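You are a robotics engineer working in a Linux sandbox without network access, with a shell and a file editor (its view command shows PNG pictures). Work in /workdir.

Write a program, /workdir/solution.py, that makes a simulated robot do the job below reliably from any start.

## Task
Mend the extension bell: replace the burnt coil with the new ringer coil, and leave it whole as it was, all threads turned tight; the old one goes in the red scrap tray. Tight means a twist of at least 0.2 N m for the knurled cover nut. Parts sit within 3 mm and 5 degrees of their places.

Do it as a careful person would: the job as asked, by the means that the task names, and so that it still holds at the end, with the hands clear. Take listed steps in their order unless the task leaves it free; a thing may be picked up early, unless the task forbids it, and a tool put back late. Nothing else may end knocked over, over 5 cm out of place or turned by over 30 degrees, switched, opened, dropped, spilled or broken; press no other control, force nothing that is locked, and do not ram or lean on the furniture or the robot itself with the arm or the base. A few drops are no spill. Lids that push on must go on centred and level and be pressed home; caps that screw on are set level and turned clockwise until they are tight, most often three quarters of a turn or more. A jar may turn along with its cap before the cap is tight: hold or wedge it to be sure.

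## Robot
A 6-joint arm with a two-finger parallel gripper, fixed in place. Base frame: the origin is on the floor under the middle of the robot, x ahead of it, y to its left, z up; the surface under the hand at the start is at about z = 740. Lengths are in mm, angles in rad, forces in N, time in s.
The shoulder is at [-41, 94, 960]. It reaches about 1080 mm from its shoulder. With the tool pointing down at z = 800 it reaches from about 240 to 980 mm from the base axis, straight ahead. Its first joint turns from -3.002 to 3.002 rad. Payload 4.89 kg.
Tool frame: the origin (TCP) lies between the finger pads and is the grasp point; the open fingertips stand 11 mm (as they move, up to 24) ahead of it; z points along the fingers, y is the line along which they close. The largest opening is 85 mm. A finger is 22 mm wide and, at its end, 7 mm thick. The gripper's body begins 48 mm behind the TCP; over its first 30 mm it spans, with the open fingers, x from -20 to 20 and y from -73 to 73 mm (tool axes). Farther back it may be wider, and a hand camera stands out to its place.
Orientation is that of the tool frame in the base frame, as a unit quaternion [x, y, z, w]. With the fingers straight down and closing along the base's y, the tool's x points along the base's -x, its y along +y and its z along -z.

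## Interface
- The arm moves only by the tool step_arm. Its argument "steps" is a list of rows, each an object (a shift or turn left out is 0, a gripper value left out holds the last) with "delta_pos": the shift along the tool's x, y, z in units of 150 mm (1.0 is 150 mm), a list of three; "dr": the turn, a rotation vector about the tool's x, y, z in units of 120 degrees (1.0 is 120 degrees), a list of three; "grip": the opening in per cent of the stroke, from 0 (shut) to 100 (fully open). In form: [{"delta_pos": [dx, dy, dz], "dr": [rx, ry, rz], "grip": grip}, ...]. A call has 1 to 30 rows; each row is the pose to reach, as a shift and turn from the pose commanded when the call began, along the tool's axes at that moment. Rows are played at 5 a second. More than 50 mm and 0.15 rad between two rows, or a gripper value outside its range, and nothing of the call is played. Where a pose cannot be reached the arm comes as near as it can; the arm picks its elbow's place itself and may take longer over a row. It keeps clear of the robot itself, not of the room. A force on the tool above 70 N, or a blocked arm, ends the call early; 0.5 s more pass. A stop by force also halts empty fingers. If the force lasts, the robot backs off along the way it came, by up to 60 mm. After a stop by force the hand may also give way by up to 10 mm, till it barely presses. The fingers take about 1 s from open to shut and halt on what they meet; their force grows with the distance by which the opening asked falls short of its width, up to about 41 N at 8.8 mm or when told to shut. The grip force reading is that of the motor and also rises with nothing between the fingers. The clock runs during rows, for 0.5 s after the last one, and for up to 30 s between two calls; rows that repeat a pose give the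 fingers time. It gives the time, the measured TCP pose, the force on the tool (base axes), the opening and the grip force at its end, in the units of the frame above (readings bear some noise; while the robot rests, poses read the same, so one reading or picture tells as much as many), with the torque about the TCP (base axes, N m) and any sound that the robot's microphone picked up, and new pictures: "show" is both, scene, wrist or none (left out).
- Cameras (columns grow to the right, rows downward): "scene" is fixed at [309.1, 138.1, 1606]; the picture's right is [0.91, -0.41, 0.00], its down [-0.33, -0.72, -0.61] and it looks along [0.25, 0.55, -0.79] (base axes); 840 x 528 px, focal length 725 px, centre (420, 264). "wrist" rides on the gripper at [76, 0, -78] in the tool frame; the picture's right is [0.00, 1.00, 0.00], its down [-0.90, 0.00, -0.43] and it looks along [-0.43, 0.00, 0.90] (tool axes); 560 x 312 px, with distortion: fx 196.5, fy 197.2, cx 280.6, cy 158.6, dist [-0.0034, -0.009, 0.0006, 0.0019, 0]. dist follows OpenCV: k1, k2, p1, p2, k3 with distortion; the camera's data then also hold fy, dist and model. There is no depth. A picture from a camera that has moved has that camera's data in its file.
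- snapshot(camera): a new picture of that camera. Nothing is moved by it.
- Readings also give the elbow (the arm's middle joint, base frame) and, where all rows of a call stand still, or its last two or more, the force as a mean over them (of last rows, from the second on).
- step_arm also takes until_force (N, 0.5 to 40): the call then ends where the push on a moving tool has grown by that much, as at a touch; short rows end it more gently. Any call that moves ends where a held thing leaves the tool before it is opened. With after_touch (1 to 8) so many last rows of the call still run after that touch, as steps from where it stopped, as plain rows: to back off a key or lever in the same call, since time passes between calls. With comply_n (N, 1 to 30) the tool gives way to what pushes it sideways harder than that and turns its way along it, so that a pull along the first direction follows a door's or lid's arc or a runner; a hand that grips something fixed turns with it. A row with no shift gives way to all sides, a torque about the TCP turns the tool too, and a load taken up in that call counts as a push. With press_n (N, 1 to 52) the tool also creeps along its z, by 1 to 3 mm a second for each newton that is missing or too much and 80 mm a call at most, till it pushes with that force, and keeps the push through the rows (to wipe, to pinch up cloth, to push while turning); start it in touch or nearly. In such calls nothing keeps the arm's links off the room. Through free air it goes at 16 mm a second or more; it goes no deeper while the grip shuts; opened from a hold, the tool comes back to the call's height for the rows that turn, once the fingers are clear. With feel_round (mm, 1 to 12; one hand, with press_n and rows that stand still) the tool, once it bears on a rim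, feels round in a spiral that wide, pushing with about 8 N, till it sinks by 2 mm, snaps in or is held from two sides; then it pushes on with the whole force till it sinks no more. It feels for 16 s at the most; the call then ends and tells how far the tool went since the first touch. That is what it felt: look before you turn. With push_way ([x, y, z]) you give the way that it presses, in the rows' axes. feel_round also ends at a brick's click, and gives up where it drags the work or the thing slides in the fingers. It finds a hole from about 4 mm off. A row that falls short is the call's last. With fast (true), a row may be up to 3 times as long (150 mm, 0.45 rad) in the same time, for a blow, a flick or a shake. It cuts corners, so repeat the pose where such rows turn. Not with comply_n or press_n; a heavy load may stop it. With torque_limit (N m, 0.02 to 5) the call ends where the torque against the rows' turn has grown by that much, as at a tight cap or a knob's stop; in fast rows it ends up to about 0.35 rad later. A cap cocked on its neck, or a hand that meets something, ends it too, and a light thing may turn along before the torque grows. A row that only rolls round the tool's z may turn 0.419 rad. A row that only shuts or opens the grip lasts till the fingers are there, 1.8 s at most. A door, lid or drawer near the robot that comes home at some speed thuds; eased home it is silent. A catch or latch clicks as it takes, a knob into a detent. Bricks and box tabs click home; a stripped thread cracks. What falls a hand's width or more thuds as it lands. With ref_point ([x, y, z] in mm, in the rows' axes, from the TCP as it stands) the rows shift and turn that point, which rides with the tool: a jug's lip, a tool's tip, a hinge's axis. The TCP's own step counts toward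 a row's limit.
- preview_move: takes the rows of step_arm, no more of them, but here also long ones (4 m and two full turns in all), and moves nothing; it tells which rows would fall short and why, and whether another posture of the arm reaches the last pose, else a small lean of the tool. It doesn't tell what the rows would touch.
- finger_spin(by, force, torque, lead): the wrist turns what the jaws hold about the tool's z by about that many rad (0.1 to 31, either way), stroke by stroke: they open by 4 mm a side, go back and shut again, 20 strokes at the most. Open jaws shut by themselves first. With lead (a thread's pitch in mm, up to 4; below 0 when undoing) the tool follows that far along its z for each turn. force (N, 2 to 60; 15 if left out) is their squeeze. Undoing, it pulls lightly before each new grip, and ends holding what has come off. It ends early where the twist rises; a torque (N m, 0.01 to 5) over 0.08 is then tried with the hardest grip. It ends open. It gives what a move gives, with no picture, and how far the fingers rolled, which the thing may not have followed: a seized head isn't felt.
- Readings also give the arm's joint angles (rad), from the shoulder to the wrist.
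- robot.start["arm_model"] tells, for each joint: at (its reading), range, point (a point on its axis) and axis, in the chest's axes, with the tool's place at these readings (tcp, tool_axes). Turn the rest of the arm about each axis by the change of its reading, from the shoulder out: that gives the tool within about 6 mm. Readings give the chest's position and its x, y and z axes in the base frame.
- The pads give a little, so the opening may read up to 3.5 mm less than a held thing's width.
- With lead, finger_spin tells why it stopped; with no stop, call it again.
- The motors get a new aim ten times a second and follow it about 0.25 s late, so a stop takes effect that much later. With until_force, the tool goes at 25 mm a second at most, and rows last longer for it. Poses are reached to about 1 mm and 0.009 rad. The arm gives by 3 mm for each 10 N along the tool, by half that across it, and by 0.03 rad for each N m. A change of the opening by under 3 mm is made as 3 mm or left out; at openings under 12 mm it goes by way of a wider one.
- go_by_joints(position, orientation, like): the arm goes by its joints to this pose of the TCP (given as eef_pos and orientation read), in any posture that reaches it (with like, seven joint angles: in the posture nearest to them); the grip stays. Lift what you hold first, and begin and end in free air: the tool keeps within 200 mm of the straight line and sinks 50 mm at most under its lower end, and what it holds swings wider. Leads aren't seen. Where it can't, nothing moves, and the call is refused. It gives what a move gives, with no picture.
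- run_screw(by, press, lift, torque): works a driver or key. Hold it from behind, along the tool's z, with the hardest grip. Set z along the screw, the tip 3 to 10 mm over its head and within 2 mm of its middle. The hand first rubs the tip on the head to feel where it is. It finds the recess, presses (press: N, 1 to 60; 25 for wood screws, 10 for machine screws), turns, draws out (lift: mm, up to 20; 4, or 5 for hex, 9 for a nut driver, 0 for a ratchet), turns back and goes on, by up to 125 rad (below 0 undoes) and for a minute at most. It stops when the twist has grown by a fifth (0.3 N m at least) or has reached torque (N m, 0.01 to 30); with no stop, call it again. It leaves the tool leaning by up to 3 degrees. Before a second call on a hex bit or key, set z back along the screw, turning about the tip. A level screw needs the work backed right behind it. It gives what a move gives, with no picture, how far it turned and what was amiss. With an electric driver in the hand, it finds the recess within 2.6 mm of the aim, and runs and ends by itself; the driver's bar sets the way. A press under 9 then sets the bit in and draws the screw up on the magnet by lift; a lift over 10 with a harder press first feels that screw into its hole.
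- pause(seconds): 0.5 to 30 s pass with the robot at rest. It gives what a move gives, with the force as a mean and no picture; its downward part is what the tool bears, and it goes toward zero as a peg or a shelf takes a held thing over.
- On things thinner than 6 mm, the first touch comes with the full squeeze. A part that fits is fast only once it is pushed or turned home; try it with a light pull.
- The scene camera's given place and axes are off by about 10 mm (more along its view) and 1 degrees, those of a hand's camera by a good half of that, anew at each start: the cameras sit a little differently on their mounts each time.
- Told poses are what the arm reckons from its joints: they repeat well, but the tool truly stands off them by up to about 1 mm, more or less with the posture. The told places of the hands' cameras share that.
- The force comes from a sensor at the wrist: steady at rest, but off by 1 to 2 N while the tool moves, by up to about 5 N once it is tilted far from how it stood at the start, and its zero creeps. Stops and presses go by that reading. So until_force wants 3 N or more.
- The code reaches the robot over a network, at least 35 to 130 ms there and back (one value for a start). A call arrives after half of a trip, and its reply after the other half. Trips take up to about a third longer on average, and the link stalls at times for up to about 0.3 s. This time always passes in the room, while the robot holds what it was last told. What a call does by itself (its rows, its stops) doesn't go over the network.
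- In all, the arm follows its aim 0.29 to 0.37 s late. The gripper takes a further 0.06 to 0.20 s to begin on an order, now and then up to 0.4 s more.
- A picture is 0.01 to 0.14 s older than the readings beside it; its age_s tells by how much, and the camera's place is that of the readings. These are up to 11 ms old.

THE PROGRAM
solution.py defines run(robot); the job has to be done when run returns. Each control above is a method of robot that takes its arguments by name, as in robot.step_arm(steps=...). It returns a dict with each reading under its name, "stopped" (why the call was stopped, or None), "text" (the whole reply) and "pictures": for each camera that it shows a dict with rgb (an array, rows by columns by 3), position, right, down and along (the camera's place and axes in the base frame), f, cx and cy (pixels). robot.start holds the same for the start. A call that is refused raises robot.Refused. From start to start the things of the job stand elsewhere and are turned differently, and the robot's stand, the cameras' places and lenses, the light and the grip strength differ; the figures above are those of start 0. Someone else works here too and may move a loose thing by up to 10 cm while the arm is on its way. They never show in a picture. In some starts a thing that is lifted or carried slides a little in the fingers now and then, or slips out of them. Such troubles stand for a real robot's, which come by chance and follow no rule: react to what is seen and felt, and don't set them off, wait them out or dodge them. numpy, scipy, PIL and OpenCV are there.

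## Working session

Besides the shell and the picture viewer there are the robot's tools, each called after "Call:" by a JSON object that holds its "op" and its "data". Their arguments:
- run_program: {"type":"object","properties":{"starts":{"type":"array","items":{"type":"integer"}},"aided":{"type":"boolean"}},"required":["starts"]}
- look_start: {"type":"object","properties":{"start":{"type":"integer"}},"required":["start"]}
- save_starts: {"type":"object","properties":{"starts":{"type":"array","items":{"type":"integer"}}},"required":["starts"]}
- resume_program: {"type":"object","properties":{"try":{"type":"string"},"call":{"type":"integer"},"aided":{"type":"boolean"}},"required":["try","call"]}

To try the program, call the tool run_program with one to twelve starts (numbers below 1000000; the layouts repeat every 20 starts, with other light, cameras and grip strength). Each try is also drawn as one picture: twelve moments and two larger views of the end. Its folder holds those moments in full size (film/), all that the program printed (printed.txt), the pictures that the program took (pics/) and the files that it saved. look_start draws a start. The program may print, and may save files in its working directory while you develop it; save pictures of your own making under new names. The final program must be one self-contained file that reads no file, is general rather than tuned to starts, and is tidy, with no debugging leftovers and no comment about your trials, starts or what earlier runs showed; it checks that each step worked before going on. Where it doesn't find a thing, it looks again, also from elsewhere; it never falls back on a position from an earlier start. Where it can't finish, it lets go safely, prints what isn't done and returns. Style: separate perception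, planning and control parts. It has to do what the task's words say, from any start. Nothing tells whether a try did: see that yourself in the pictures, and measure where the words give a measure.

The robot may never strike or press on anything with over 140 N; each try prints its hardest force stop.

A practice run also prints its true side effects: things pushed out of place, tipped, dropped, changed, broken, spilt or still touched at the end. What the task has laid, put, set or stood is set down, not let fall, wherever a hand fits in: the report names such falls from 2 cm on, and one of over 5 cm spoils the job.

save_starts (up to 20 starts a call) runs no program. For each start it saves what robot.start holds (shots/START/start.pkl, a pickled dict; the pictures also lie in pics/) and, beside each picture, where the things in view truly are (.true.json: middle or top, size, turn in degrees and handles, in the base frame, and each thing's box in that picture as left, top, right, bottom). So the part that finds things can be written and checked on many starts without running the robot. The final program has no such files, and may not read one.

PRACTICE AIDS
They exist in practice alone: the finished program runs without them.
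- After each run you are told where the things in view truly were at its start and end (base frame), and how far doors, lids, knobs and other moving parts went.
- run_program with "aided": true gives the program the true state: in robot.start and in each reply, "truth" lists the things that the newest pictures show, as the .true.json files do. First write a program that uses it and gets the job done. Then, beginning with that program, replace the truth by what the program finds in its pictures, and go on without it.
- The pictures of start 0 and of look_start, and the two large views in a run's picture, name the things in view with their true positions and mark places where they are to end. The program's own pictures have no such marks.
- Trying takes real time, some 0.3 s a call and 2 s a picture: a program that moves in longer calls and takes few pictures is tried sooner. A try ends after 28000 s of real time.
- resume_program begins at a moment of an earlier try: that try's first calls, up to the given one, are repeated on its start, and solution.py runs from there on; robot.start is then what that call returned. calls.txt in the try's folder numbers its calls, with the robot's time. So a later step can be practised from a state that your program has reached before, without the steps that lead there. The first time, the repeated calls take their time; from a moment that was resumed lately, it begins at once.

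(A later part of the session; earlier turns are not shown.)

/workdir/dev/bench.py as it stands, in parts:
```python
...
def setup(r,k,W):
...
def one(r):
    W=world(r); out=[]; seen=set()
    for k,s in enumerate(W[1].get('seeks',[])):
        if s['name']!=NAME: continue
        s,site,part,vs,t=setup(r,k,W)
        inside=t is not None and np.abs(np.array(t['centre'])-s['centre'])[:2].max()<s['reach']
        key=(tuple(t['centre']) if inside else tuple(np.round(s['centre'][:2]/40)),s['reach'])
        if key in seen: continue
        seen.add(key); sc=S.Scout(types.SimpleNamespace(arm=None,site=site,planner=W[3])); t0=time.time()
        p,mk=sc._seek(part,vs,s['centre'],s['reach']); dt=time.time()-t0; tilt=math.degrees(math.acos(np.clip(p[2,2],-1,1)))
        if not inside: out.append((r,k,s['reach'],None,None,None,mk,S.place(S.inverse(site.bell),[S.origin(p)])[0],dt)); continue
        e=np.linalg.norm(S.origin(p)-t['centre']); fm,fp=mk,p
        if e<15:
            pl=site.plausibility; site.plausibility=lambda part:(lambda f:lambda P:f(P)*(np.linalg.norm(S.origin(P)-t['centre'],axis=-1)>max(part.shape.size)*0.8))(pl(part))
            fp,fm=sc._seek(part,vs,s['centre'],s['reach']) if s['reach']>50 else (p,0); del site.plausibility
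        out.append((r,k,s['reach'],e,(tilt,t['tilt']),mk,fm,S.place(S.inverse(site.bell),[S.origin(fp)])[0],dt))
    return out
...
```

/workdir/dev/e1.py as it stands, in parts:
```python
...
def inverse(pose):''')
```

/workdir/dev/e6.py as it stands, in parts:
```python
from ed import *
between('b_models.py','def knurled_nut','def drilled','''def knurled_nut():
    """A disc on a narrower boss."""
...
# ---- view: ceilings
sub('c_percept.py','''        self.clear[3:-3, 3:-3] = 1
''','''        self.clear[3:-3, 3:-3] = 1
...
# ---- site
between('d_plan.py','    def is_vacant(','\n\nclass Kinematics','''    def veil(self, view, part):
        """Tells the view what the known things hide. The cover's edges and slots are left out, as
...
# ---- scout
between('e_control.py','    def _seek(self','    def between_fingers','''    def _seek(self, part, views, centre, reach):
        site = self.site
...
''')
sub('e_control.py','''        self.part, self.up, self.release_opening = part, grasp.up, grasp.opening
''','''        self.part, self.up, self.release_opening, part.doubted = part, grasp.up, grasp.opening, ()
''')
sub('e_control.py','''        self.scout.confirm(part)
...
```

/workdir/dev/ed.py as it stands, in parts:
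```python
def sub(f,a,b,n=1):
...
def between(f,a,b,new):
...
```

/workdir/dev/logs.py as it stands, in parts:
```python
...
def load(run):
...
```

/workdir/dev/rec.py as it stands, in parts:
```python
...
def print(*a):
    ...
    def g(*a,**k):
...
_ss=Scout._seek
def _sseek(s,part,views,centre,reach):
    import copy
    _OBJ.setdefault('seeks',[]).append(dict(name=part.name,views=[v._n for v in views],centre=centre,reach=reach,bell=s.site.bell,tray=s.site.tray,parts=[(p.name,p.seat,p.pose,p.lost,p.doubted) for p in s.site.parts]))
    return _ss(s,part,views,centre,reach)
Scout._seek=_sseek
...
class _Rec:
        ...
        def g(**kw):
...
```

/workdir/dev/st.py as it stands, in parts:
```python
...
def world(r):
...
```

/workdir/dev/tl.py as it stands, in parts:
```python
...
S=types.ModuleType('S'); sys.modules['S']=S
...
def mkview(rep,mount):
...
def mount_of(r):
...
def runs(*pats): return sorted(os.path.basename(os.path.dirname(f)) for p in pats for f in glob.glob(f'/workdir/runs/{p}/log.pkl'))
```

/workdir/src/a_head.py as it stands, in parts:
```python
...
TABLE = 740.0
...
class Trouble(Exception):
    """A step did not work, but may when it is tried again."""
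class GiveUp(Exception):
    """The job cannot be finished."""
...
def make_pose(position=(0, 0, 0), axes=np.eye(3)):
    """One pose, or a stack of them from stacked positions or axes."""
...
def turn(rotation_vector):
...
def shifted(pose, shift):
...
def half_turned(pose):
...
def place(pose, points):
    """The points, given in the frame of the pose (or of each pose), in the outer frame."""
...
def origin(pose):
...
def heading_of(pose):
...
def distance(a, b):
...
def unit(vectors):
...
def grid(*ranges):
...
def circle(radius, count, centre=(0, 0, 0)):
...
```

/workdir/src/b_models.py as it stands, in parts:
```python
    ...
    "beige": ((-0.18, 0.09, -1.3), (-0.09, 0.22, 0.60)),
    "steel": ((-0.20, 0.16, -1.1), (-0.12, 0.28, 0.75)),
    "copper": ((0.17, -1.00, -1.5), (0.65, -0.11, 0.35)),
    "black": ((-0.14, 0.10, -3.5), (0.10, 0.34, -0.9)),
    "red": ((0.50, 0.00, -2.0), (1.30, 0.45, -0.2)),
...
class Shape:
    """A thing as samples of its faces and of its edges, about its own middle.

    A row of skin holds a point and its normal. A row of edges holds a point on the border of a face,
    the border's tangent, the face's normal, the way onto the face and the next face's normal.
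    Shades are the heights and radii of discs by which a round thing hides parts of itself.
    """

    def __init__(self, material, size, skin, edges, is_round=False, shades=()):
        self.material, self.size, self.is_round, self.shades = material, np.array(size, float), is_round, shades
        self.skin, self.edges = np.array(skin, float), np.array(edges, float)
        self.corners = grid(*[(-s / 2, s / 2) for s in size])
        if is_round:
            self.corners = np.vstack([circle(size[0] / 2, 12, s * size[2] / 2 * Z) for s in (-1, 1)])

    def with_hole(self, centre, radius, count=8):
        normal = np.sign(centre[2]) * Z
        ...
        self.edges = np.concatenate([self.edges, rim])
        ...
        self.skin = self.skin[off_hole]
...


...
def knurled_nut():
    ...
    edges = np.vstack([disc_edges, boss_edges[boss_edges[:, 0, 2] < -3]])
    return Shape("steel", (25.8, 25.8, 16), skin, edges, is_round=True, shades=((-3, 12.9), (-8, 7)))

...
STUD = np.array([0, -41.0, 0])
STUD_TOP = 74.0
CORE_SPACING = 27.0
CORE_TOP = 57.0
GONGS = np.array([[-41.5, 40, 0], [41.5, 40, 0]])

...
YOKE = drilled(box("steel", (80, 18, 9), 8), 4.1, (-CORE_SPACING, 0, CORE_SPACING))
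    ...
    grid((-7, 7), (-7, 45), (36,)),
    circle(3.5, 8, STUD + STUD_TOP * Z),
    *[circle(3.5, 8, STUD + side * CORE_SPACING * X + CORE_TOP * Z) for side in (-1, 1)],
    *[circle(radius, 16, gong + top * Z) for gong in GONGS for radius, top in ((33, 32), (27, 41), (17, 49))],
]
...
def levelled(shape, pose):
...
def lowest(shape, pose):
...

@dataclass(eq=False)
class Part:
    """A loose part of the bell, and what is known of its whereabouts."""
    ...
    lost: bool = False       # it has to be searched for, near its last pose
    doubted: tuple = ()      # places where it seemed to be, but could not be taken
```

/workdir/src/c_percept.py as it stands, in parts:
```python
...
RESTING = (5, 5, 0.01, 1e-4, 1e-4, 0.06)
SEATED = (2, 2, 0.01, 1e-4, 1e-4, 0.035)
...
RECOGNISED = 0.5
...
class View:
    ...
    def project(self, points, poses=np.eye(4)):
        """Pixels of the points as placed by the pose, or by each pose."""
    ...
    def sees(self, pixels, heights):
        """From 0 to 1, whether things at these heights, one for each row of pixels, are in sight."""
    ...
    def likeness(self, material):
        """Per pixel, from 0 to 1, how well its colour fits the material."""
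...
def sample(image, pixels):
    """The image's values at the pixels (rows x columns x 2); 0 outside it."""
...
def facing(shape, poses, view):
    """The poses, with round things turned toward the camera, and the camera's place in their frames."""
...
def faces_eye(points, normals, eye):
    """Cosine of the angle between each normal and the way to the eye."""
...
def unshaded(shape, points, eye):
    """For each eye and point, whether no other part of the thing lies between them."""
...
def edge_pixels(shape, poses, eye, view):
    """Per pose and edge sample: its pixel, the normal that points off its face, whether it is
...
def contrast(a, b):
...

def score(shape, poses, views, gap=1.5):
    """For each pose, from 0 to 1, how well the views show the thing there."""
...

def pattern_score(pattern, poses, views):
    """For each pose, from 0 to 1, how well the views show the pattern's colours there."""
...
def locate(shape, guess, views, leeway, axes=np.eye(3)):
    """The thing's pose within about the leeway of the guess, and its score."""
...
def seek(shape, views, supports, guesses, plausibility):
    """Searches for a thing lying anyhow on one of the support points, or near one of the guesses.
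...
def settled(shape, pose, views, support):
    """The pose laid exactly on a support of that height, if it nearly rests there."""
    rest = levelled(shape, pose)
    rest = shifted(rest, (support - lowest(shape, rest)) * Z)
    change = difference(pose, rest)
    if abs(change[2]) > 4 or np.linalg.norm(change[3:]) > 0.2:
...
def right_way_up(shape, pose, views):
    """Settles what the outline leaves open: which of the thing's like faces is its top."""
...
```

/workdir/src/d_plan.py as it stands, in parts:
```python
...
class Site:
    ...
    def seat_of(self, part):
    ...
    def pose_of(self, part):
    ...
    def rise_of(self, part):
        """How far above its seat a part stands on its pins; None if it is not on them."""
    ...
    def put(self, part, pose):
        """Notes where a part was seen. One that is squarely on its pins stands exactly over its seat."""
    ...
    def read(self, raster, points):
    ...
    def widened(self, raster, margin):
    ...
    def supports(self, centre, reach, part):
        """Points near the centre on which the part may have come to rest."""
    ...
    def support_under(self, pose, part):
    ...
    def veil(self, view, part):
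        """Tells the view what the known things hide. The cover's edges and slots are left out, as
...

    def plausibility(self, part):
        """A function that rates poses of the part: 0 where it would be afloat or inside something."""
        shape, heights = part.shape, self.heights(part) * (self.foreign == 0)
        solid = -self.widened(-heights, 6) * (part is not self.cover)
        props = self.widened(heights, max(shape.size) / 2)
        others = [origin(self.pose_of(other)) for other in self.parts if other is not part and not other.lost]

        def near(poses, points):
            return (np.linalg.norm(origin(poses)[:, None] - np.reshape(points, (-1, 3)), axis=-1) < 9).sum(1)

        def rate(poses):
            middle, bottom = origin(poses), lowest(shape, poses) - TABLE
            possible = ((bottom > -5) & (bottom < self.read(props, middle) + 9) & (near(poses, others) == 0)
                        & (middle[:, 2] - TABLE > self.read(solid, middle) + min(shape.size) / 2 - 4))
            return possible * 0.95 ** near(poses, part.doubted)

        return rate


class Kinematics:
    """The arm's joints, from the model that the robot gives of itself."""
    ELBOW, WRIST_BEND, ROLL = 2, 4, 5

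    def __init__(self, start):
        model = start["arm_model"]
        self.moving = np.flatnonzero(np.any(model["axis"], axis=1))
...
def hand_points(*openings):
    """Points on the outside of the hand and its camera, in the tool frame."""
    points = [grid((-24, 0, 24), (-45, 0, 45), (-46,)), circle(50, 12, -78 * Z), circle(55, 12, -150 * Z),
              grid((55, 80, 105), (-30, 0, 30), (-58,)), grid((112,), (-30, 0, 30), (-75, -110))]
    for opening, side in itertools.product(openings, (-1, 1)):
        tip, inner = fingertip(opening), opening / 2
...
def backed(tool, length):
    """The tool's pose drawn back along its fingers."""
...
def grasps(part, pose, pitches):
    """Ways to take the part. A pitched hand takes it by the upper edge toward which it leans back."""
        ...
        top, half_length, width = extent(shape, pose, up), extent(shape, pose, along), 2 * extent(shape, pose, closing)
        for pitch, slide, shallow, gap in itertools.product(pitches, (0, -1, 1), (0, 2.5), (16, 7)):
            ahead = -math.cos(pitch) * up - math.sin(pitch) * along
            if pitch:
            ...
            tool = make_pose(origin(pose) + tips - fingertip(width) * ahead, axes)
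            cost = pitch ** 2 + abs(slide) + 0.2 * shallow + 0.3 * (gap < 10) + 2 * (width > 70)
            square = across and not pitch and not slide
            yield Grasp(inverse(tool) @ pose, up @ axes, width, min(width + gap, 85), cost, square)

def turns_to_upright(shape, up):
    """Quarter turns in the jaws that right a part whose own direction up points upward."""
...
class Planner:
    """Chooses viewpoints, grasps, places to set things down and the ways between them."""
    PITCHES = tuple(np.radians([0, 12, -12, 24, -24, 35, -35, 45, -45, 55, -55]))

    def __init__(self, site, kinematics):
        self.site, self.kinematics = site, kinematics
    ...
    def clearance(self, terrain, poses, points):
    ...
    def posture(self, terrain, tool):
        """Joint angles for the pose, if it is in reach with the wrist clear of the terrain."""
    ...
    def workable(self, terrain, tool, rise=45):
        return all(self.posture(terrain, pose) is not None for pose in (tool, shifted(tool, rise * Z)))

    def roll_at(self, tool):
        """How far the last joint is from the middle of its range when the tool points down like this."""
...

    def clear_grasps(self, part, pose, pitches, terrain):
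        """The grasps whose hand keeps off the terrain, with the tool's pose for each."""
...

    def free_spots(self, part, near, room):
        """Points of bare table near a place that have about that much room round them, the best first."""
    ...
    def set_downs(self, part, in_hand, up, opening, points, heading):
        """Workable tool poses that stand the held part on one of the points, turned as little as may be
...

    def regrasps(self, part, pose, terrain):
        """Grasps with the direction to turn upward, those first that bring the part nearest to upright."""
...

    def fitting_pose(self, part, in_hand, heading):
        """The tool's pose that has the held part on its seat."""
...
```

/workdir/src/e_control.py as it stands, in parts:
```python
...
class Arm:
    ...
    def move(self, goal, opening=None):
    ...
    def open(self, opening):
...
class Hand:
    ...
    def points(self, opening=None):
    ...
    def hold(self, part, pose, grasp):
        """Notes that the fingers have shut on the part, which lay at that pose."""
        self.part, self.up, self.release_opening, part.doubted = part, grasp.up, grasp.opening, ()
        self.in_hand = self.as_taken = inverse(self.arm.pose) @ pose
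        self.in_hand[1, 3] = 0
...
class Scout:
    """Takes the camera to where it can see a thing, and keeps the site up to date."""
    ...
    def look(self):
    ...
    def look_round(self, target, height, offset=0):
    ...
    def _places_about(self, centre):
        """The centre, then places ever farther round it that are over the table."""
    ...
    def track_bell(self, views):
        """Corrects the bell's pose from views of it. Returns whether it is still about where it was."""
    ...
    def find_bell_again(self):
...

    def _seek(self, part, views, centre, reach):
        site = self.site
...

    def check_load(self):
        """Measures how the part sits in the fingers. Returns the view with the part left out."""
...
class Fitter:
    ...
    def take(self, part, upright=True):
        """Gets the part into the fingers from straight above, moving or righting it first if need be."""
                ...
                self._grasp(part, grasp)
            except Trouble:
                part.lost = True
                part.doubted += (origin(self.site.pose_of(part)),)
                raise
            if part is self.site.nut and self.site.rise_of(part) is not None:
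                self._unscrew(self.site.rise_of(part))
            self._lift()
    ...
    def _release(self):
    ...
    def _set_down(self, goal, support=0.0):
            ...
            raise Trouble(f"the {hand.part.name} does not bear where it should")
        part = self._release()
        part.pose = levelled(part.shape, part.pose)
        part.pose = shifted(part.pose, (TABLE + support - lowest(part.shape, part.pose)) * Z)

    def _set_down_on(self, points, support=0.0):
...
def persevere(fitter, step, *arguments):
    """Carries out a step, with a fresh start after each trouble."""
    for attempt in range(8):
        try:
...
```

```bash
cd /workdir/dev; cp -r ../src /workdir/dev/src_before_e7; cat > e7.py <<'E'
from ed import *
sub('b_models.py','''    "steel": ((-0.20, 0.16, -1.1), (-0.12, 0.28, 0.75)),
''','''    "steel": ((-0.20, 0.16, -1.1), (-0.12, 0.28, 0.75)),
    "mirrored wood": ((-0.12, -0.12, -1.7), (0.10, 0.16, -0.25)),
''')
sub('b_models.py','''    Shades are the heights and radii of discs by which a round thing hides parts of itself.
    """

    def __init__(self, material, size, skin, edges, is_round=False, shades=()):
        self.material, self.size, self.is_round, self.shades = material, np.array(size, float), is_round, shades
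''','''    Shades are the heights and radii of discs by which a round thing hides parts of itself.
    Bores are the heights of faces with a dark hole on the axis.
    """

    def __init__(self, material, size, skin, edges, is_round=False, shades=(), bores=()):
        self.material, self.size, self.is_round = material, np.array(size, float), is_round
        self.shades, self.bores = shades, bores
''')
sub('b_models.py','''is_round=True, shades=((-3, 12.9), (-8, 7)))''','''is_round=True, shades=((-3, 12.9), (-8, 7)), bores=(-8, 7.2))''')
between('c_percept.py','def score(shape','def pattern_score','''def looks_right(shape, view, pixels, normals, poses, eye):
    """How well the colour at each pixel fits a face with that normal, and how far the face mirrors the table."""
    like = sample(view.likeness(shape.material), pixels)
    if shape.material != "steel":
        return like, 0
    up, eye = poses[:, 2, :3], unit(eye)
    ray_rise = 2 * (eye @ normals.T) * (up @ normals.T) - (up * eye).sum(1, keepdims=True)
    mirrors = np.clip(0.5 - 2 * ray_rise, 0, 1)
    return np.maximum(like, mirrors * sample(view.likeness("mirrored wood"), pixels)), mirrors


def bore_darkness(shape, poses, eye, view):
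    """For each pose: how dark the bore that is in sight looks, and how much that should count."""
    dark, weight = 0, 0
    for height in shape.bores:
        pixels = view.project(np.vstack([height * Z, circle(5.4, 6, height * Z)]), poses)
        light = sample(view.colour, pixels)[..., 2]
        head_on = unit(eye)[:, 2] * np.sign(height)
        counts = np.interp(head_on, (0.2, 0.5, 0.93, 1), (0, 0.6, 0.6, 0.3)) * view.sees(pixels, poses[:, 2, 3])[:, 0]
        dark = dark + counts * np.clip((np.sort(light[:, 1:])[:, 1] - light[:, 0]) / 0.5, 0, 1)
        weight = weight + counts
    return dark, weight


def score(shape, poses, views, gap=1.5):
    """For each pose, from 0 to 1, how well the views show the thing there."""
    total, weights = 0, 1e-6
    for view in views:
        turned, eye = facing(shape, poses, view)
        point, normal = shape.skin.transpose(1, 0, 2)
        pixels = view.project(point, turned)
        like, mirrors = looks_right(shape, view, pixels, normal, turned, eye)
        area = faces_eye(point, normal, eye).clip(0) * (0.2 + (turned[:, 2, :3] @ normal.T).clip(0))
        area *= unshaded(shape, point, eye)
        seen = area * view.sees(pixels, poses[:, 2, 3])
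        skin = (seen * like).sum(1) / (seen.sum(1) + 1e-6)
        pixels, across, in_sight, outline = edge_pixels(shape, turned, eye, view)
        inner, outer = pixels - gap * across, pixels + gap * across
        like, mirrors = looks_right(shape, view, inner, shape.edges[:, 2], turned, eye)
        edge = np.minimum(contrast(sample(view.rgb, inner), sample(view.rgb, outer)) / 0.2, 1)
        edge *= (0.3 + 0.7 * like) * (1 - 0.6 * sample(view.likeness(shape.material), outer) * outline)
        counts = in_sight * (1 - 0.6 * mirrors)
        edge = (edge * counts).sum(1) / (counts.sum(1) + 3)
        bore, bore_weight = bore_darkness(shape, turned, eye, view)
        weight = (seen.sum(1) / (area.sum(1) + 1e-6)) ** 2
        total, weights = total + weight * (0.3 * skin + 0.7 * edge + bore) / (1 + bore_weight), weights + weight
    return total / np.maximum(weights, min(0.4 * len(views), 1.2))


''')
E
cat ed.py; python e7.py; export OMP_NUM_THREADS=1 OPENBLAS_NUM_THREADS=1; time python bench.py nut '015_*'
```

```text
def sub(f,a,b,n=1):
    f='/workdir/src/'+f; s=open(f).read(); assert s.count(a)>=1,(f,a)
    assert n!=1 or s.count(a)==1,('many',f,a)
    open(f,'w').write(s.replace(a,b))
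def between(f,a,b,new):
    f='/workdir/src/'+f; s=open(f).read(); i=s.index(a); j=s.index(b,i); open(f,'w').write(s[:i]+new+s[j:])
15_1 k0 r170 e1.0 t3/0 m0.93 false 0.53 [-1, -46, 79]
15_1 k1 r25 e1.0 t2/0 m0.92
15_2 k0 r170 e1.8 t6/0 m0.92 false 0.63 [8, -39, 77]
15_2 k1 r25 e1.5 t5/0 m0.89
15_3 k0 r170 e1.3 t6/0 m0.93 false 0.66 [10, -39, 88]
15_3 k1 r25 e0.8 t4/0 m0.91
15_3 k4 r170 e2.5 t14/180 m0.85 false 0.66 [176, 88, 17]
15_3 k5 r25 e0.8 t179/180 m0.89
15_3 k6 r170 e2.2 t81/90 m0.71 false 0.63 [-3, -42, 69]
15_5 k0 r170 e2.4 t5/180 m0.89 false 0.62 [-8, -42, 88]
15_5 k1 r25 e0.6 t179/180 m0.88
15_5 k2 r170 e2.4 t98/90 m0.63 false 0.60 [-1, -40, 69]
15_6 k0 r170 e1.8 t100/90 m0.74 false 0.55 [-4, -35, 72]
15_6 k1 r25 e1.0 t90/90 m0.81
15_6 k2 r170 e2.7 t94/90 m0.73 false 0.70 [-6, -39, 70]
15_6 k11 r25 e1.4 t93/90 m0.76
15_7 k0 r170 e1.9 t7/0 m0.91 false 0.65 [2, -39, 77]
15_7 k1 r25 e1.2 t2/0 m0.89
absent: 3k7:0.54c[-3,-37,73] 3k9:0.56c[144,105,19] 3k10:0.75[33,198,16] 3k11:0.49c[33,179,22] 3k12:0.70[224,267,15] 3k13:0.71c[4,-39,68] 3k15:0.56c[185,99,16] 5k3:0.56c[2,-28,77] 5k5:0.51c[-249,21,12] 5k6:0.62[-267,10,9] 5k7:0.51c[-255,20,13] 5k9:0.48c[-218,226,11] 5k10:0.65[-75,284,20] 5k11:0.53c[-206,299,16] 6k3:0.56c[1,-38,72] 6k9:0.55c[6,-40,76] 6k20:0.68[69,-202,15] 6k21:0.26c 6k25:0.25c 6k31:0.30c
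time [3.4 1.8]
real	0m56.020s
user	1m39.949s
sys	0m3.170s
```

```bash
cd /workdir/dev; cat > e8.py <<'E'
from ed import *
between('d_plan.py','    def plausibility(self, part):','class Kinematics','''    def plausibility(self, part):
        """A function that rates poses of the part: 0 where it would be afloat or inside something, and
        less than 1 on a pin's tip, among other things, or where it could not be taken before."""
        shape, heights = part.shape, self.heights(part) * (self.foreign == 0)
        solid = -self.widened(-heights, 6) * (part is not self.cover)
        props = self.widened(heights, max(shape.size) / 2)
        familiar = np.where(self.widened(self.bare, 15) > 0, 1, 0.8)
        others = [origin(self.pose_of(other)) for other in self.parts if other is not part and not other.lost]
        pins = place(self.bell, PIN_TIPS)

        def near(poses, points):
            return (np.linalg.norm(origin(poses)[:, None] - np.reshape(points, (-1, 3)), axis=-1) < 9).sum(1)

        def rate(poses):
            middle, bottom = origin(poses), lowest(shape, poses) - TABLE
            possible = ((bottom > -5) & (bottom < self.read(props, middle) + 9) & (near(poses, others) == 0)
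                        & (middle[:, 2] - TABLE > self.read(solid, middle) + min(shape.size) / 2 - 4))
            off_pin = np.linalg.norm((middle[:, None] - pins)[..., :2], axis=-1).min(1)
            askew = shape.is_round & (off_pin < 13) & ((off_pin > 2.5) | (np.abs(poses[:, 2, 2]) < 0.93))
            return possible * self.read(familiar, middle) * 0.8 ** askew * 0.95 ** near(poses, part.doubted)

        return rate


''')
sub('b_models.py','''STUD_TOP = 74.0
CORE_SPACING = 27.0
CORE_TOP = 57.0
''','''CORE_SPACING = 27.0
PIN_TIPS = STUD + np.array([[0, 0, 74], [-CORE_SPACING, 0, 57], [CORE_SPACING, 0, 57]])
''')
sub('b_models.py','''    circle(3.5, 8, STUD + STUD_TOP * Z),
    *[circle(3.5, 8, STUD + side * CORE_SPACING * X + CORE_TOP * Z) for side in (-1, 1)],
''','''    *[circle(3.5, 8, tip) for tip in PIN_TIPS],
''')
E
python e8.py; grep -n "STUD_TOP\|CORE_TOP" ../src/*; export OMP_NUM_THREADS=1 OPENBLAS_NUM_THREADS=1; python bench.py nut '015_*' | grep -v r25;  for p in cover yoke new burnt; do python bench.py $p '015_*'; done
```

```text
15_1 k0 r170 e1.0 t3/0 m0.93 false 0.52 [-13, -38, 89]
15_2 k0 r170 e0.6 t4/0 m0.91 false 0.51 [4, -48, 92]
15_3 k0 r170 e1.0 t3/0 m0.93 false 0.60 [1, -79, 33]
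15_3 k4 r170 e2.5 t14/180 m0.85 false 0.66 [176, 88, 17]
15_3 k6 r170 e1.1 t90/90 m0.68 false 0.51 [-3, -54, 76]
15_5 k0 r170 e2.4 t5/180 m0.89 false 0.49 [3, 26, 33]
15_5 k2 r170 e1.3 t89/90 m0.63 false 0.53 [1, -58, 79]
15_6 k0 r170 e2.1 t100/90 m0.74 false 0.51 [-13, -41, 90]
15_6 k2 r170 e2.7 t94/90 m0.73 false 0.69 [1, -43, 69]
15_7 k0 r170 e2.1 t12/0 m0.91 false 0.59 [1, -42, 81]
absent: 3k7:0.53c[12,-26,75] 3k9:0.57c[150,103,18] 3k10:0.59[30,200,13] 3k11:0.40c 3k12:0.63[129,109,20] 3k13:0.65c[1,-41,69] 3k15:0.56c[185,99,16] 5k3:0.53c[3,-28,77] 5k5:0.51c[-249,21,12] 5k6:0.61[-270,9,9] 5k7:0.55c[-265,10,12] 5k9:0.39c 5k10:0.52[-75,284,20] 5k11:0.42c 6k3:0.49c[-8,-26,82] 6k9:0.53c[-3,-22,74] 6k20:0.68[69,-202,15] 6k21:0.26c 6k25:0.20c 6k31:0.24c
time [4.5 2. ]
15_1 k2 r170 e3.1 t1/0 m0.79 false 0.29 [21, -236, 59]
15_1 k3 r25 e1.8 t0/0 m0.80
15_3 k2 r170 e0.8 t20/20 m0.85 false 0.44 [57, 28, 76]
15_3 k3 r25 e0.7 t20/20 m0.83
15_7 k2 r170 e1.2 t2/0 m0.76 false 0.37 [-19, -273, 67]
15_7 k3 r25 e1.1 t0/0 m0.73
absent: 
time [7.4 4.6]
15_7 k8 r170 e1.8 t92/74 m0.84 false 0.49 [39, -76, 7]
15_7 k9 r25 e1.5 t107/74 m0.82
absent: 
time [6.  3.9]
15_2 k4 r170 e1.1 t7/173 m0.80 false 0.53 [21, -10, 55]
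15_2 k5 r25 e0.9 t6/173 m0.86
15_7 k4 r170 e0.9 t89/90 m0.87 false 0.61 [-20, -30, 44]
15_7 k5 r25 e0.7 t89/90 m0.83
15_7 k6 r170 e0.7 t0/180 m0.85 false 0.37 [27, -27, 34]
15_7 k7 r25 e0.8 t0/180 m0.85
absent: 
time [1.2 0.8]
15_2 k2 r170 e1.3 t1/0 m0.86 false 0.25 [49, 76, 24]
15_2 k3 r25 e1.0 t0/0 m0.82
absent: 
time [1.2 1. ]
```

```bash
cd /workdir/dev; cat > t17.py <<'E'
"""seated nut: true mark, margin over poses >3 mm off, mark on the bare stud; held and parked nut marks"""
from st import *
import re
from multiprocessing import Pool
def one(r):
    L=load(r); st=pickle.load(open(f'/workdir/runs/{r}/state.pkl','rb')); m=mount_of(r); F=st['found']; seat=st['bell']@S.make_pose(S.STUD+70*S.Z)
    nut=[f for f in F if f[0]=='steel25']; cov=[f for f in F if f[0]=='beige102']
    if not cov: return None
    V=lambda f:[mkview(L[c][2],m) for c in f[3]]
    vs=V(nut[0]); p,mk=S.locate(S.NUT,seat,vs,S.SEATED)
    offs=S.make_pose(S.origin(p)+np.vstack([S.circle(d,16) for d in (3,4.5,6)])); mg=mk-S.score(S.NUT,offs,vs).max()
    bare=S.locate(S.NUT,seat,V(cov[0]),S.SEATED)[1]
    rest=[]; seen=set()
    for f in nut[2:]:
        if tuple(f[3]) in seen: continue
        seen.add(tuple(f[3])); rest.append(S.locate(S.NUT,f[1],V(f),S.SEATED)[1])
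    return mk,mg,S.distance(p,seat),bare,min(rest),rest[-1]
with Pool(2) as pool: R=np.array([x for x in pool.map(one,runs('012_*','014_*')) if x])
for n,c in zip('seated margin off bare minrest final'.split(),R.T): print(n,np.percentile(c,[0,10,50,90,100]))
E
export OMP_NUM_THREADS=1 OPENBLAS_NUM_THREADS=1; python t17.py
python - <<'E'
from ed import *
sub('c_percept.py',"weight * (0.3 * skin + 0.7 * edge + bore) / (1 + bore_weight), weights","weight * ((0.3 * skin + 0.7 * edge) * ((bore + 0.5) / (bore_weight + 0.5))), weights")
E
echo mult; python t17.py;  python bench.py nut '015_*'
```

```text
mult
15_1 k0 r170 e1.4 t2/0 m0.89 false 0.45 [-2, -1, 40]
15_1 k1 r25 e1.0 t2/0 m0.87
15_2 k0 r170 e1.5 t8/0 m0.87 false 0.46 [-36, -75, 10]
15_2 k1 r25 e1.3 t2/0 m0.82
15_3 k0 r170 e0.9 t2/0 m0.89 false 0.52 [-6, -92, 28]
15_3 k1 r25 e0.8 t3/0 m0.86
15_3 k4 r170 e2.4 t13/180 m0.75 false 0.67 [183, 90, 13]
15_3 k5 r25 e0.8 t179/180 m0.83
15_3 k6 r170 e0.8 t94/90 m0.67 false 0.41 [-4, -59, 82]
15_5 k0 r170 e2.2 t9/180 m0.81 false 0.44 [1, -54, 80]
15_5 k1 r25 e1.4 t173/180 m0.77
15_5 k2 r170 e0.8 t87/90 m0.58 false 0.45 [3, -55, 78]
15_6 k0 r170 e1.3 t87/90 m0.60 false 0.41 [2, -54, 84]
15_6 k1 r25 e0.6 t91/90 m0.75
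15_6 k2 r170 e1.9 t97/90 m0.66 false 0.53 [15, -51, 79]
15_6 k11 r25 e1.9 t97/90 m0.66
15_7 k0 r170 e1.6 t9/0 m0.87 false 0.51 [131, -282, 18]
15_7 k1 r25 e1.0 t1/0 m0.83
absent: 3k7:0.41c 3k9:0.48c[137,106,13] 3k10:0.59[57,139,10] 3k11:0.31c 3k12:0.61[-98,182,16] 3k13:0.48c[2,-40,68] 3k15:0.47c[159,100,23] 5k3:0.42c 5k5:0.54c[-251,22,10] 5k6:0.55[-267,9,12] 5k7:0.49c[-255,17,10] 5k9:0.38c 5k10:0.46[-183,307,10] 5k11:0.35c 6k3:0.38c 6k9:0.39c 6k20:0.61[72,-200,11] 6k21:0.22c 6k25:0.18c 6k31:0.18c
time [4.7 2.5]multiprocessing.pool.RemoteTraceback: 
"""
Traceback (most recent call last):
  File "/workdir/dev/t17.py", line 17, in one
    return mk,mg,S.distance(p,seat),bare,min(rest),rest[-1]
                                         ~~~^^^^^^
ValueError: min() iterable argument is empty
"""

The above exception was the direct cause of the following exception:

Traceback (most recent call last):
  File "/workdir/dev/t17.py", line 18, in <module>
    with Pool(2) as pool: R=np.array([x for x in pool.map(one,runs('012_*','014_*')) if x])
                                                 ~~~~~~~~^^^^^^^^^^^^^^^^^^^^^^^^^^^
ValueError: min() iterable argument is empty
multiprocessing.pool.RemoteTraceback: 
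"""
Traceback (most recent call last):
  File "/workdir/dev/t17.py", line 17, in one
    return mk,mg,S.distance(p,seat),bare,min(rest),rest[-1]
                                         ~~~^^^^^^
ValueError: min() iterable argument is empty
"""

The above exception was the direct cause of the following exception:

Traceback (most recent call last):
  File "/workdir/dev/t17.py", line 18, in <module>
    with Pool(2) as pool: R=np.array([x for x in pool.map(one,runs('012_*','014_*')) if x])
                                                 ~~~~~~~~^^^^^^^^^^^^^^^^^^^^^^^^^^^
ValueError: min() iterable argument is empty
```

```bash
cd /workdir/dev; sed -i 's/    if not cov: return None/    if len(cov)<4 or len(nut)<7: return None/' t17.py; export OMP_NUM_THREADS=1 OPENBLAS_NUM_THREADS=1; python t17.py 2>&1 | tail -7;  python show.py 015_start6 255,257,259,251 0 1 2 >/dev/null
```

```text
seated [0.63 0.63 0.67 0.69 0.69]
margin [0.05 0.07 0.11 0.13 0.25]
off [0.12 0.18 0.75 1.38 1.41]
bare [0.16 0.17 0.22 0.27 0.3 ]
minrest [0.58 0.61 0.67 0.69 0.7 ]
final [0.58 0.61 0.67 0.69 0.7 ]
```

View /workdir/pics/v.png

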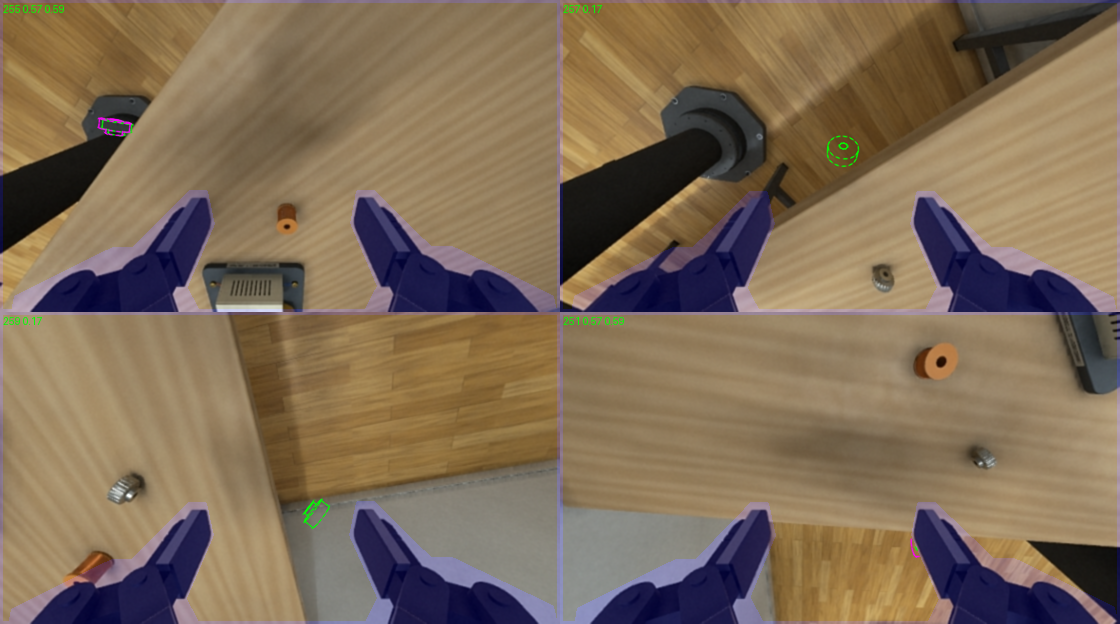

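```bash
cd /workdir/dev; cat > e9.py <<'E'
from ed import *
sub('c_percept.py','''def bore_darkness(shape, poses, eye, view):
    """For each pose: how dark the bore that is in sight looks, and how much that should count."""
    dark, weight = 0, 0
''','''def bore_mark(shape, poses, eye, view):
    """For each pose, a factor that falls below 1 where a bore should be in sight but is not dark."""
    factor = 1.0
''')
sub('c_percept.py','''        counts = np.interp(head_on, (0.2, 0.5, 0.93, 1), (0, 0.6, 0.6, 0.3)) * view.sees(pixels, poses[:, 2, 3])[:, 0]
        dark = dark + counts * np.clip((np.sort(light[:, 1:])[:, 1] - light[:, 0]) / 0.5, 0, 1)
        weight = weight + counts
    return dark, weight
''','''        counts = np.interp(head_on, (0.2, 0.5, 0.93, 1), (0, 0.55, 0.55, 0.35)) * view.sees(pixels, poses[:, 2, 3])[:, 0]
        dark = np.clip((np.sort(light[:, 1:])[:, 1] - light[:, 0]) / 0.5, 0, 1)
        factor = factor * (1 - counts * (1 - dark))
    return factor
''')
sub('c_percept.py','''        bore, bore_weight = bore_darkness(shape, turned, eye, view)
''','''        mark = (0.3 * skin + 0.7 * edge) * bore_mark(shape, turned, eye, view)
''')
sub('c_percept.py',"weight * ((0.3 * skin + 0.7 * edge) * ((bore + 0.5) / (bore_weight + 0.5))), weights","weight * mark, weights")
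sub('c_percept.py','''        like, mirrors = looks_right(shape, view, pixels, normal, turned, eye)
''','''        like, _ = looks_right(shape, view, pixels, normal, turned, eye)
''')
sub('c_percept.py','''def pattern_score(''','''def is_hidden(shape, pose, view):
    """Whether too little of the thing would be in sight at that pose to judge by."""
    return view.sees(view.project(0.8 * shape.corners, pose[None]), pose[None, 2, 3]).mean() < 0.6


def pattern_score(''')
sub('b_models.py','''    doubted: tuple = ()      # places where it seemed to be, but could not be taken
''','''    doubted: tuple = ()      # places where it seemed to be, but could not be taken
    failed: tuple = ()       # poses of the tool with which it could not be taken
''')
# planning
sub('d_plan.py','''    def plausibility(self, part):''','''    def plausibility(self, part, ruled_out):''')
sub('d_plan.py','''            possible = ((bottom > -5) & (bottom < self.read(props, middle) + 9) & (near(poses, others) == 0)
''','''            possible = ((bottom > -5) & (bottom < self.read(props, middle) + 9) & (near(poses, others + ruled_out) == 0)
''')
sub('d_plan.py','''    points = [grid((-24, 0, 24), (-45, 0, 45), (-46,)), circle(50, 12, -78 * Z), circle(55, 12, -150 * Z),
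              grid((55, 80, 105), (-30, 0, 30), (-58,)), grid((112,), (-30, 0, 30), (-75, -110))]
''','''    points = [grid((-24, 0, 24), (-45, -15, 15, 45), (-46,)), grid((-36, 36), (-45, -15, 15, 45), (-64,)),
              grid((55, 80, 105), (-30, 0, 30), (-58,)), grid((112,), (-30, 0, 30), (-75, -110)),
              *[circle(60, 16, -back * Z) for back in range(84, 190, 22)]]
''')
sub('d_plan.py','''        for pitch, slide, shallow, gap in itertools.product(pitches, (0, -1, 1), (0, 2.5), (16, 7)):
''','''        shallows = (0, 2.5, part.bite - 8) if min(part.bite, 2 * top) > 16 else (0, 2.5)
        for pitch, slide, shallow, gap in itertools.product(pitches, (0, -1, 1), shallows, (16, 7)):
            if pitch and shallow > 3:
                continue
''')
sub('d_plan.py','''            cost = pitch ** 2 + abs(slide) + 0.2 * shallow + 0.3 * (gap < 10) + 2 * (width > 70)
            square = across and not pitch and not slide
''','''            cost = pitch ** 2 + abs(slide) + 0.3 * math.sqrt(shallow) + 0.3 * (gap < 10) + 12 * (width > 70)
            square = across and not pitch and not slide and shallow < 3
''')
sub('d_plan.py','''        return all(self.posture(terrain, pose) is not None for pose in (tool, shifted(tool, rise * Z)))
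''','''        """Whether the tool can come to the pose along its fingers, and from that high."""
        back = backed(tool, 45)
        poses = tool, back, shifted(back, (rise + 45 * tool[2, 2] + 40 * math.hypot(*tool[:2, 2])) * Z)
        return all(self.posture(terrain, pose) is not None for pose in poses)
''')
between('d_plan.py','    def clear_grasps(','    def free_spots','''    def clear_grasps(self, part, pose, pitches):
        """The grasps whose hand keeps off the other things, with the tool's pose for each. A grasp costs
        more if it is cramped, if the camera cannot see the part, or if it has failed before."""
        tight, snug, wide = (self.terrain(part, margin) for margin in (2, 6, 20))
        hands, sight = {}, np.linspace(20 * Z, (76, 0, -100), 12)[2:-3]
        for grasp in grasps(part, pose, pitches):
            key = round(grasp.width), round(grasp.opening)
            if key not in hands:
                hands[key] = hand_points(*key)
            tool, hand = pose @ inverse(grasp.in_hand), hands[key]
            if tool[2, 2] < -math.cos(self.MOST_LEAN) and self.clearance(tight, tool, hand) > 0.8:
                grasp.cost += (1.5 * (self.clearance(snug, tool, hand) < 0.8)
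                               + 0.25 * (self.clearance(wide, tool, hand) < 0.8)
                               + 0.5 * (self.clearance(tight, tool, sight) < 0)
                               + 4 * sum(np.abs((old - tool) * (40, 40, 40, 1)).max() < 8 for old in part.failed))
                yield grasp, tool

    def square_grasp(self, part, pose=None, upright=True):
        """The best grasp from straight above, of an upright part if that is asked; None if there is none."""
        pose = self.site.pose_of(part) if pose is None else pose
        if upright and turns_to_upright(part.shape, pose[2, :3]):
            return None
        options = [(grasp, tool) for grasp, tool in self.clear_grasps(part, pose, (0,)) if grasp.square]
        options.sort(key=lambda option: option[0].cost + 0.1 * self.roll_at(option[1]))
        terrain = self.terrain(part, 2)
        return next((grasp for grasp, tool in options if self.workable(terrain, tool)), None)

''')
sub('d_plan.py','''45, -45, 55, -55]))
''','''45, -45, 55, -55]))
    MOST_LEAN = math.radians(57)
''')
between('d_plan.py','    def regrasps(','    def fitting_pose','''    def regrasps(self, part, pose):
        """Grasps with the direction to turn upward, those first that bring the part nearest to upright.
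        A yoke on its edge is only tipped past its balance."""
        options, now = [], turns_to_upright(part.shape, pose[2, :3])
        turns = turn([0 * Y, math.pi / 2 * Y, -math.pi / 2 * Y] + [0.84 * X, -0.84 * X] * (part.shape is YOKE))
        for grasp, tool in self.clear_grasps(part, pose, self.PITCHES):
            for up in turns @ grasp.up:
                lean = math.acos(np.clip(-up[2], -1, 1))
                left = turns_to_upright(part.shape, up @ grasp.in_hand[:3, :3])
                if lean < 1.17 and left <= now:
                    cost = 6 * left + grasp.cost + lean ** 2 + 0.02 * self.roll_at(tool)
                    options.append((cost, left, grasp, tool, up))
        return [option[1:] for option in sorted(options, key=lambda option: option[0])]

    def can_go_on(self, part, pose, terrain):
        """Whether a part set down like this can be taken for fitting, or be turned further."""
        left = turns_to_upright(part.shape, pose[2, :3])
        if not left:
            return self.square_grasp(part, pose) is not None
        better = [tool for after, _, tool, _ in self.regrasps(part, pose) if after < left]
        return any(self.workable(terrain, tool) for tool in better[:16])

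    def regrasp(self, part):
        """A grasp, and the tool's pose that then sets the part down where and how it is easier to take."""
        pose, terrain = self.site.pose_of(part), self.terrain(part, 2)
        spots = list(self.free_spots(part, origin(pose), 115))[:3]
        tried = set()
        for _, grasp, tool, up in self.regrasps(part, pose):
            key = tuple(np.round(np.concatenate([tool[:3, 1:3].ravel(), up]), 1))
            if key not in tried and self.workable(terrain, tool):
                for goal in self.set_downs(part, grasp.in_hand, up, grasp.opening, spots, heading_of(tool)):
                    if self.can_go_on(part, at_rest(part.shape, goal @ grasp.in_hand, TABLE), terrain):
                        return grasp, goal, up
            tried.add(key)
        raise Trouble(f"there is no way to take the {part.name} where it lies")

''')
sub('b_models.py','''@dataclass(eq=False)
class Part:''','''def at_rest(shape, pose, support):
    """The nearest pose in which the thing lies flat on a support of that height."""
    pose = levelled(shape, pose)
    return shifted(pose, (support - lowest(shape, pose)) * Z)


@dataclass(eq=False)
class Part:''')
sub('c_percept.py','''    rest = levelled(shape, pose)
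    rest = shifted(rest, (support - lowest(shape, rest)) * Z)
''','''    rest = at_rest(shape, pose, support)
''')
# control
between('e_control.py','    def _seek(self','    def check_load','''    def _seek(self, part, views, centre, reach, ruled_out=()):
        site = self.site
        for view in views:
            site.veil(view, part)
        guesses = [shifted(site.seat_of(part), rise * Z) for rise in range(0, 32, 4)] + [site.pose_of(part)]
        plausibility = site.plausibility(part, list(ruled_out))
        return seek(part.shape, views, site.supports(centre, reach, part), guesses, plausibility)

    def _look_closely(self, part, pose, far_views):
        """The pose and the score of a part that seemed to lie at this pose."""
        site, last = self.site, self.site.pose_of(part)
        part.pose, part.lost = pose, False
        try:
            views = self.look_round(origin(pose), pose[2, 3] - TABLE + 80, 30) or far_views
        finally:
            part.pose, part.lost = last, True
        pose, mark = self._seek(part, views, origin(pose), 25)
        pose = settled(part.shape, pose, views, site.support_under(pose, part))
        pose = right_way_up(part.shape, pose, views + far_views)
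        return pose if pose[:3, 0] @ last[:3, 0] > 0 else half_turned(pose), mark

    def hunt(self, part):
        """Searches for a lost part, however it lies, and makes sure of it from close by. The longer
        the search has gone on, the less clear a sighting will do."""
        examined, best, best_mark = [], None, 0.0
        for count, spot in enumerate(self._places_about(origin(self.site.pose_of(part)))):
            views = self.look_round(spot, 155)
            if distance(make_pose(spot), self.site.bell) < 130 and not self.track_bell(views):
                self.find_bell_again()
            for _ in range(3 if views else 0):
                seeming, mark = self._seek(part, views, spot, 170, examined)
                if mark < max(RECOGNISED - 0.12, best_mark - 0.15):
                    break
                examined.append(origin(seeming))
                pose, mark = self._look_closely(part, seeming, views)
                if mark > best_mark:
                    best, best_mark = pose, mark
                if mark > RECOGNISED + 0.15:
                    break
            if best_mark > RECOGNISED + 0.08 - 0.02 * count:
                break
        if best_mark < RECOGNISED - 0.1:
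            raise GiveUp(f"the {part.name} was not found")
        self.site.put(part, best)

    def _look_at(self, part):
        """A view for checking on the part."""
        view = self.look()
        if self.site.rise_of(part) is None:
            self.site.veil(view, part)
        return view

    def confirm(self, part):
        """The part's pose as seen from here. Raises Trouble if it is not where it should be."""
        view, on_pins = self._look_at(part), self.site.rise_of(part) is not None
        if on_pins:
            self.track_bell([view])
        expected = self.site.pose_of(part)
        if is_hidden(part.shape, expected, view):
            return expected
        (pose, mark), (off, off_mark) = (locate(part.shape, expected, [view], leeway) for leeway in (SEATED, RESTING))
        if off_mark > mark + 0.08 or on_pins and off_mark > mark and distance(off, expected) < distance(pose, expected):
            pose, mark = off, off_mark
        if mark < RECOGNISED - 0.1 or on_pins and distance(pose, expected) > 3.5:
            raise Trouble(f"the {part.name} is not where it was")
        if not on_pins:
            part.pose = pose
        return self.site.pose_of(part)

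    def between_fingers(self, part, expected):
        """Whether the part may still be at that pose, now that the fingers are round it."""
        view = self._look_at(part)
        return is_hidden(part.shape, expected, view) or locate(part.shape, expected, [view], SEATED)[1] > 0.3

''')
sub('e_control.py','''        self.part, self.up, self.release_opening, part.doubted = part, grasp.up, grasp.opening, ()
''','''        self.part, self.up, self.release_opening = part, grasp.up, grasp.opening
        part.doubted = part.failed = ()
''')
sub('e_control.py','''        except Trouble:
            arm.open(grasp.opening)
            arm.move(backed(arm.aim, 45))
            raise
''','''        except Trouble:
            part.failed += (tool,)
            arm.open(grasp.opening)
            arm.move(backed(arm.aim, 45))
            raise
''')
sub('e_control.py','''        part = self._release()
        part.pose = levelled(part.shape, part.pose)
        part.pose = shifted(part.pose, (TABLE + support - lowest(part.shape, part.pose)) * Z)
''','''        dip = abs(arm.aim[2, 1]) * (hand.release_opening - arm.opening) / 2
        if dip > 2:  # the lower finger needs room to open
            arm.move(shifted(arm.aim, dip * Z))
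        part = self._release()
        part.pose = at_rest(part.shape, part.pose, TABLE + support)
''')
sub('e_control.py','for attempt in range(8):','for attempt in range(12):')
E
python e9.py
python - <<'E'
import re
s=open('rec.py').read()
s=s.replace("def _sseek(s,part,views,centre,reach):","def _sseek(s,part,views,centre,reach,ro=()):").replace("return _ss(s,part,views,centre,reach)","return _ss(s,part,views,centre,reach,ro)")
open('rec.py','w').write(s)
s=open('bench.py').read().replace("lambda part:(lambda f","lambda part,ro:(lambda f").replace("(pl(part))","(pl(part,ro))"); open('bench.py','w').write(s)
E
cat > t18.py <<'E'
"""t18.py RUN K: plans the take of the part found by stored search K"""
from bench import *
for a in sys.argv[1:]:
    r,k=a.split(':'); W=world(r); s,site,part,vs,t=setup(r,int(k),W); P=W[3]; sc=S.Scout(types.SimpleNamespace(arm=None,site=site,planner=P))
    p,mk=sc._seek(part,vs,s['centre'],s['reach']); p=S.right_way_up(part.shape,S.settled(part.shape,p,vs,site.support_under(p,part)),vs); site.put(part,p)
    f=lambda x:f"<{x[0,3]:.0f} {x[1,3]:.0f} {x[2,3]:.1f} h{math.degrees(S.heading_of(x)):.0f} t{math.degrees(math.acos(np.clip(x[2,2],-1,1))):.0f}>"
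    print(a,part.name,f(p),round(mk,2))
    for i in range(5):
        t0=time.time(); g=P.square_grasp(part)
        if g: print('   square',round(g.cost,2),'%.1fs'%(time.time()-t0)); break
        try: g,goal,up=P.regrasp(part)
        except S.Trouble as e: print('  ',e,'%.1fs'%(time.time()-t0)); break
        print('   regrasp w%.0f o%.0f c%.2f'%(g.width,g.opening,g.cost),f(part.pose@S.inverse(g.in_hand)),'->',f(goal),'%.1fs'%(time.time()-t0)); part.pose=S.at_rest(part.shape,goal@g.in_hand,740)
E
export OMP_NUM_THREADS=1 OPENBLAS_NUM_THREADS=1; python t18.py 015_start2:5 015_start7:9 015_start7:5 015_start3:5 015_start5:1 015_start6:1 015_start3:3
```

```text
015_start2:5 new coil <482 483 770.6 h1 t6> 0.86
   regrasp w28 o44 c1.29 <486 484 801.7 h173 t174> -> <463 307 787.3 h173 t180> 0.9s
   square 0.0 0.2s
015_start7:9 yoke bar <431 621 757.5 h37 t73> 0.82
   regrasp w9 o25 c0.00 <433 612 782.1 h-143 t159> -> <443 497 771.2 h-143 t132> 0.4s
   square 0.0 0.1s
015_start7:5 new coil <579 644 754.2 h74 t90> 0.83
   regrasp w28 o44 c0.43 <570 646 770.2 h164 t156> -> <473 401 765.0 h134 t114> 0.4s
   square 0.0 0.1s
015_start3:5 cover nut <620 565 748.0 h-7 t180> 0.83
   regrasp w26 o42 c0.62 <614 562 767.1 h-150 t145> -> <545 530 763.5 h120 t125> 0.7s
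   regrasp w26 o42 c0.92 <528 561 764.0 h-60 t125> -> <541 537 766.6 h-60 t145> 0.3s
   square 0.0 0.1s
015_start5:1 cover nut <531 551 748.0 h-143 t180> 0.81
   regrasp w26 o42 c0.37 <526 546 767.1 h-135 t145> -> <469 590 763.5 h-45 t125> 0.9s
   regrasp w16 o32 c0.00 <483 576 776.5 h-135 t180> -> <483 576 776.5 h-135 t180> 0.4s
   regrasp w16 o32 c0.00 <483 576 776.5 h-135 t180> -> <483 576 776.5 h-135 t180> 0.5s
   regrasp w16 o32 c0.00 <483 576 776.5 h-135 t180> -> <483 576 776.5 h-135 t180> 0.4s
   regrasp w16 o32 c0.00 <483 576 776.5 h-135 t180> -> <483 576 776.5 h-135 t180> 0.4s
015_start6:1 cover nut <448 559 752.9 h41 t90> 0.76
   regrasp w26 o42 c0.72 <448 559 778.8 h-49 t180> -> <317 569 778.8 h-49 t180> 0.3s
   regrasp w26 o42 c2.12 <324 562 767.2 h-49 t145> -> <308 580 763.5 h-49 t125> 0.4s
   square 0.0 0.1s
015_start3:3 coil cover <646 488 771.5 h102 t20> 0.83
   square 0.25 0.1s
```

```bash
cd /workdir/dev; cat > t19.py <<'E'
from bench import *
r,k='015_start5',1
W=world(r); s,site,part,vs,t=setup(r,int(k),W); P=W[3]; sc=S.Scout(types.SimpleNamespace(arm=None,site=site,planner=P))
p,mk=sc._seek(part,vs,s['centre'],s['reach']); p=S.right_way_up(part.shape,S.settled(part.shape,p,vs,site.support_under(p,part)),vs); site.put(part,p)
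f=lambda x:f"<{x[0,3]:.0f} {x[1,3]:.0f} {x[2,3]:.1f} h{math.degrees(S.heading_of(x)):.0f} t{math.degrees(math.acos(np.clip(x[2,2],-1,1))):.0f}>"
g,goal,up=P.regrasp(part); part.pose=S.at_rest(part.shape,goal@g.in_hand,740); print(f(part.pose)); T=P.terrain(part,2)
spots=list(P.free_spots(part,S.origin(part.pose),115))[:3]
for left,g,tool,up in P.regrasps(part,part.pose)[:14]:
    print(left,round(g.cost,2),g.width,f(tool),up.round(2),P.workable(T,tool),len(list(P.set_downs(part,g.in_hand,up,g.opening,spots,S.heading_of(tool)))))
print(spots, P.kinematics.points[0])
E
python t19.py
```

```text
<483 576 752.9 h-135 t90>
0 0.37 25.7999999742 <490 569 767.2 h135 t145> [-0.82 -0.   -0.57] True 0
0 0.18 25.7999999742 <488 571 768.9 h135 t156> [-0.91 -0.   -0.41] True 0
0 0.67 25.7999999742 <490 569 767.2 h135 t145> [-0.82 -0.   -0.57] True 0
0 0.85 25.7999999742 <491 568 769.3 h135 t145> [-0.82 -0.   -0.57] True 0
0 0.48 25.7999999742 <488 571 768.9 h135 t156> [-0.91 -0.   -0.41] True 0
0 0.65 25.7999999742 <489 570 771.2 h135 t156> [-0.91 -0.   -0.41] True 0
0 1.15 25.7999999742 <491 568 769.3 h135 t145> [-0.82 -0.   -0.57] True 0
0 0.95 25.7999999742 <489 570 771.2 h135 t156> [-0.91 -0.   -0.41] True 0
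0 1.37 25.7999999742 <493 565 767.2 h135 t145> [-0.82 -0.   -0.57] True 0
0 1.37 25.7999999742 <486 572 767.2 h135 t145> [-0.82 -0.   -0.57] True 0
0 1.87 25.7999999742 <488 570 765.9 h135 t135> [-0.71 -0.   -0.71] True 0
0 1.18 25.7999999742 <491 567 768.9 h135 t156> [-0.91 -0.   -0.41] True 0
0 1.18 25.7999999742 <484 574 768.9 h135 t156> [-0.91 -0.   -0.41] True 0
0 1.67 25.7999999742 <493 565 767.2 h135 t145> [-0.82 -0.   -0.57] True 0
[array([482.79, 575.96, 740.  ]), array([432.79, 575.96, 740.  ]), array([482.79, 625.96, 740.  ])] [ 60.    0.1 959.9]
```

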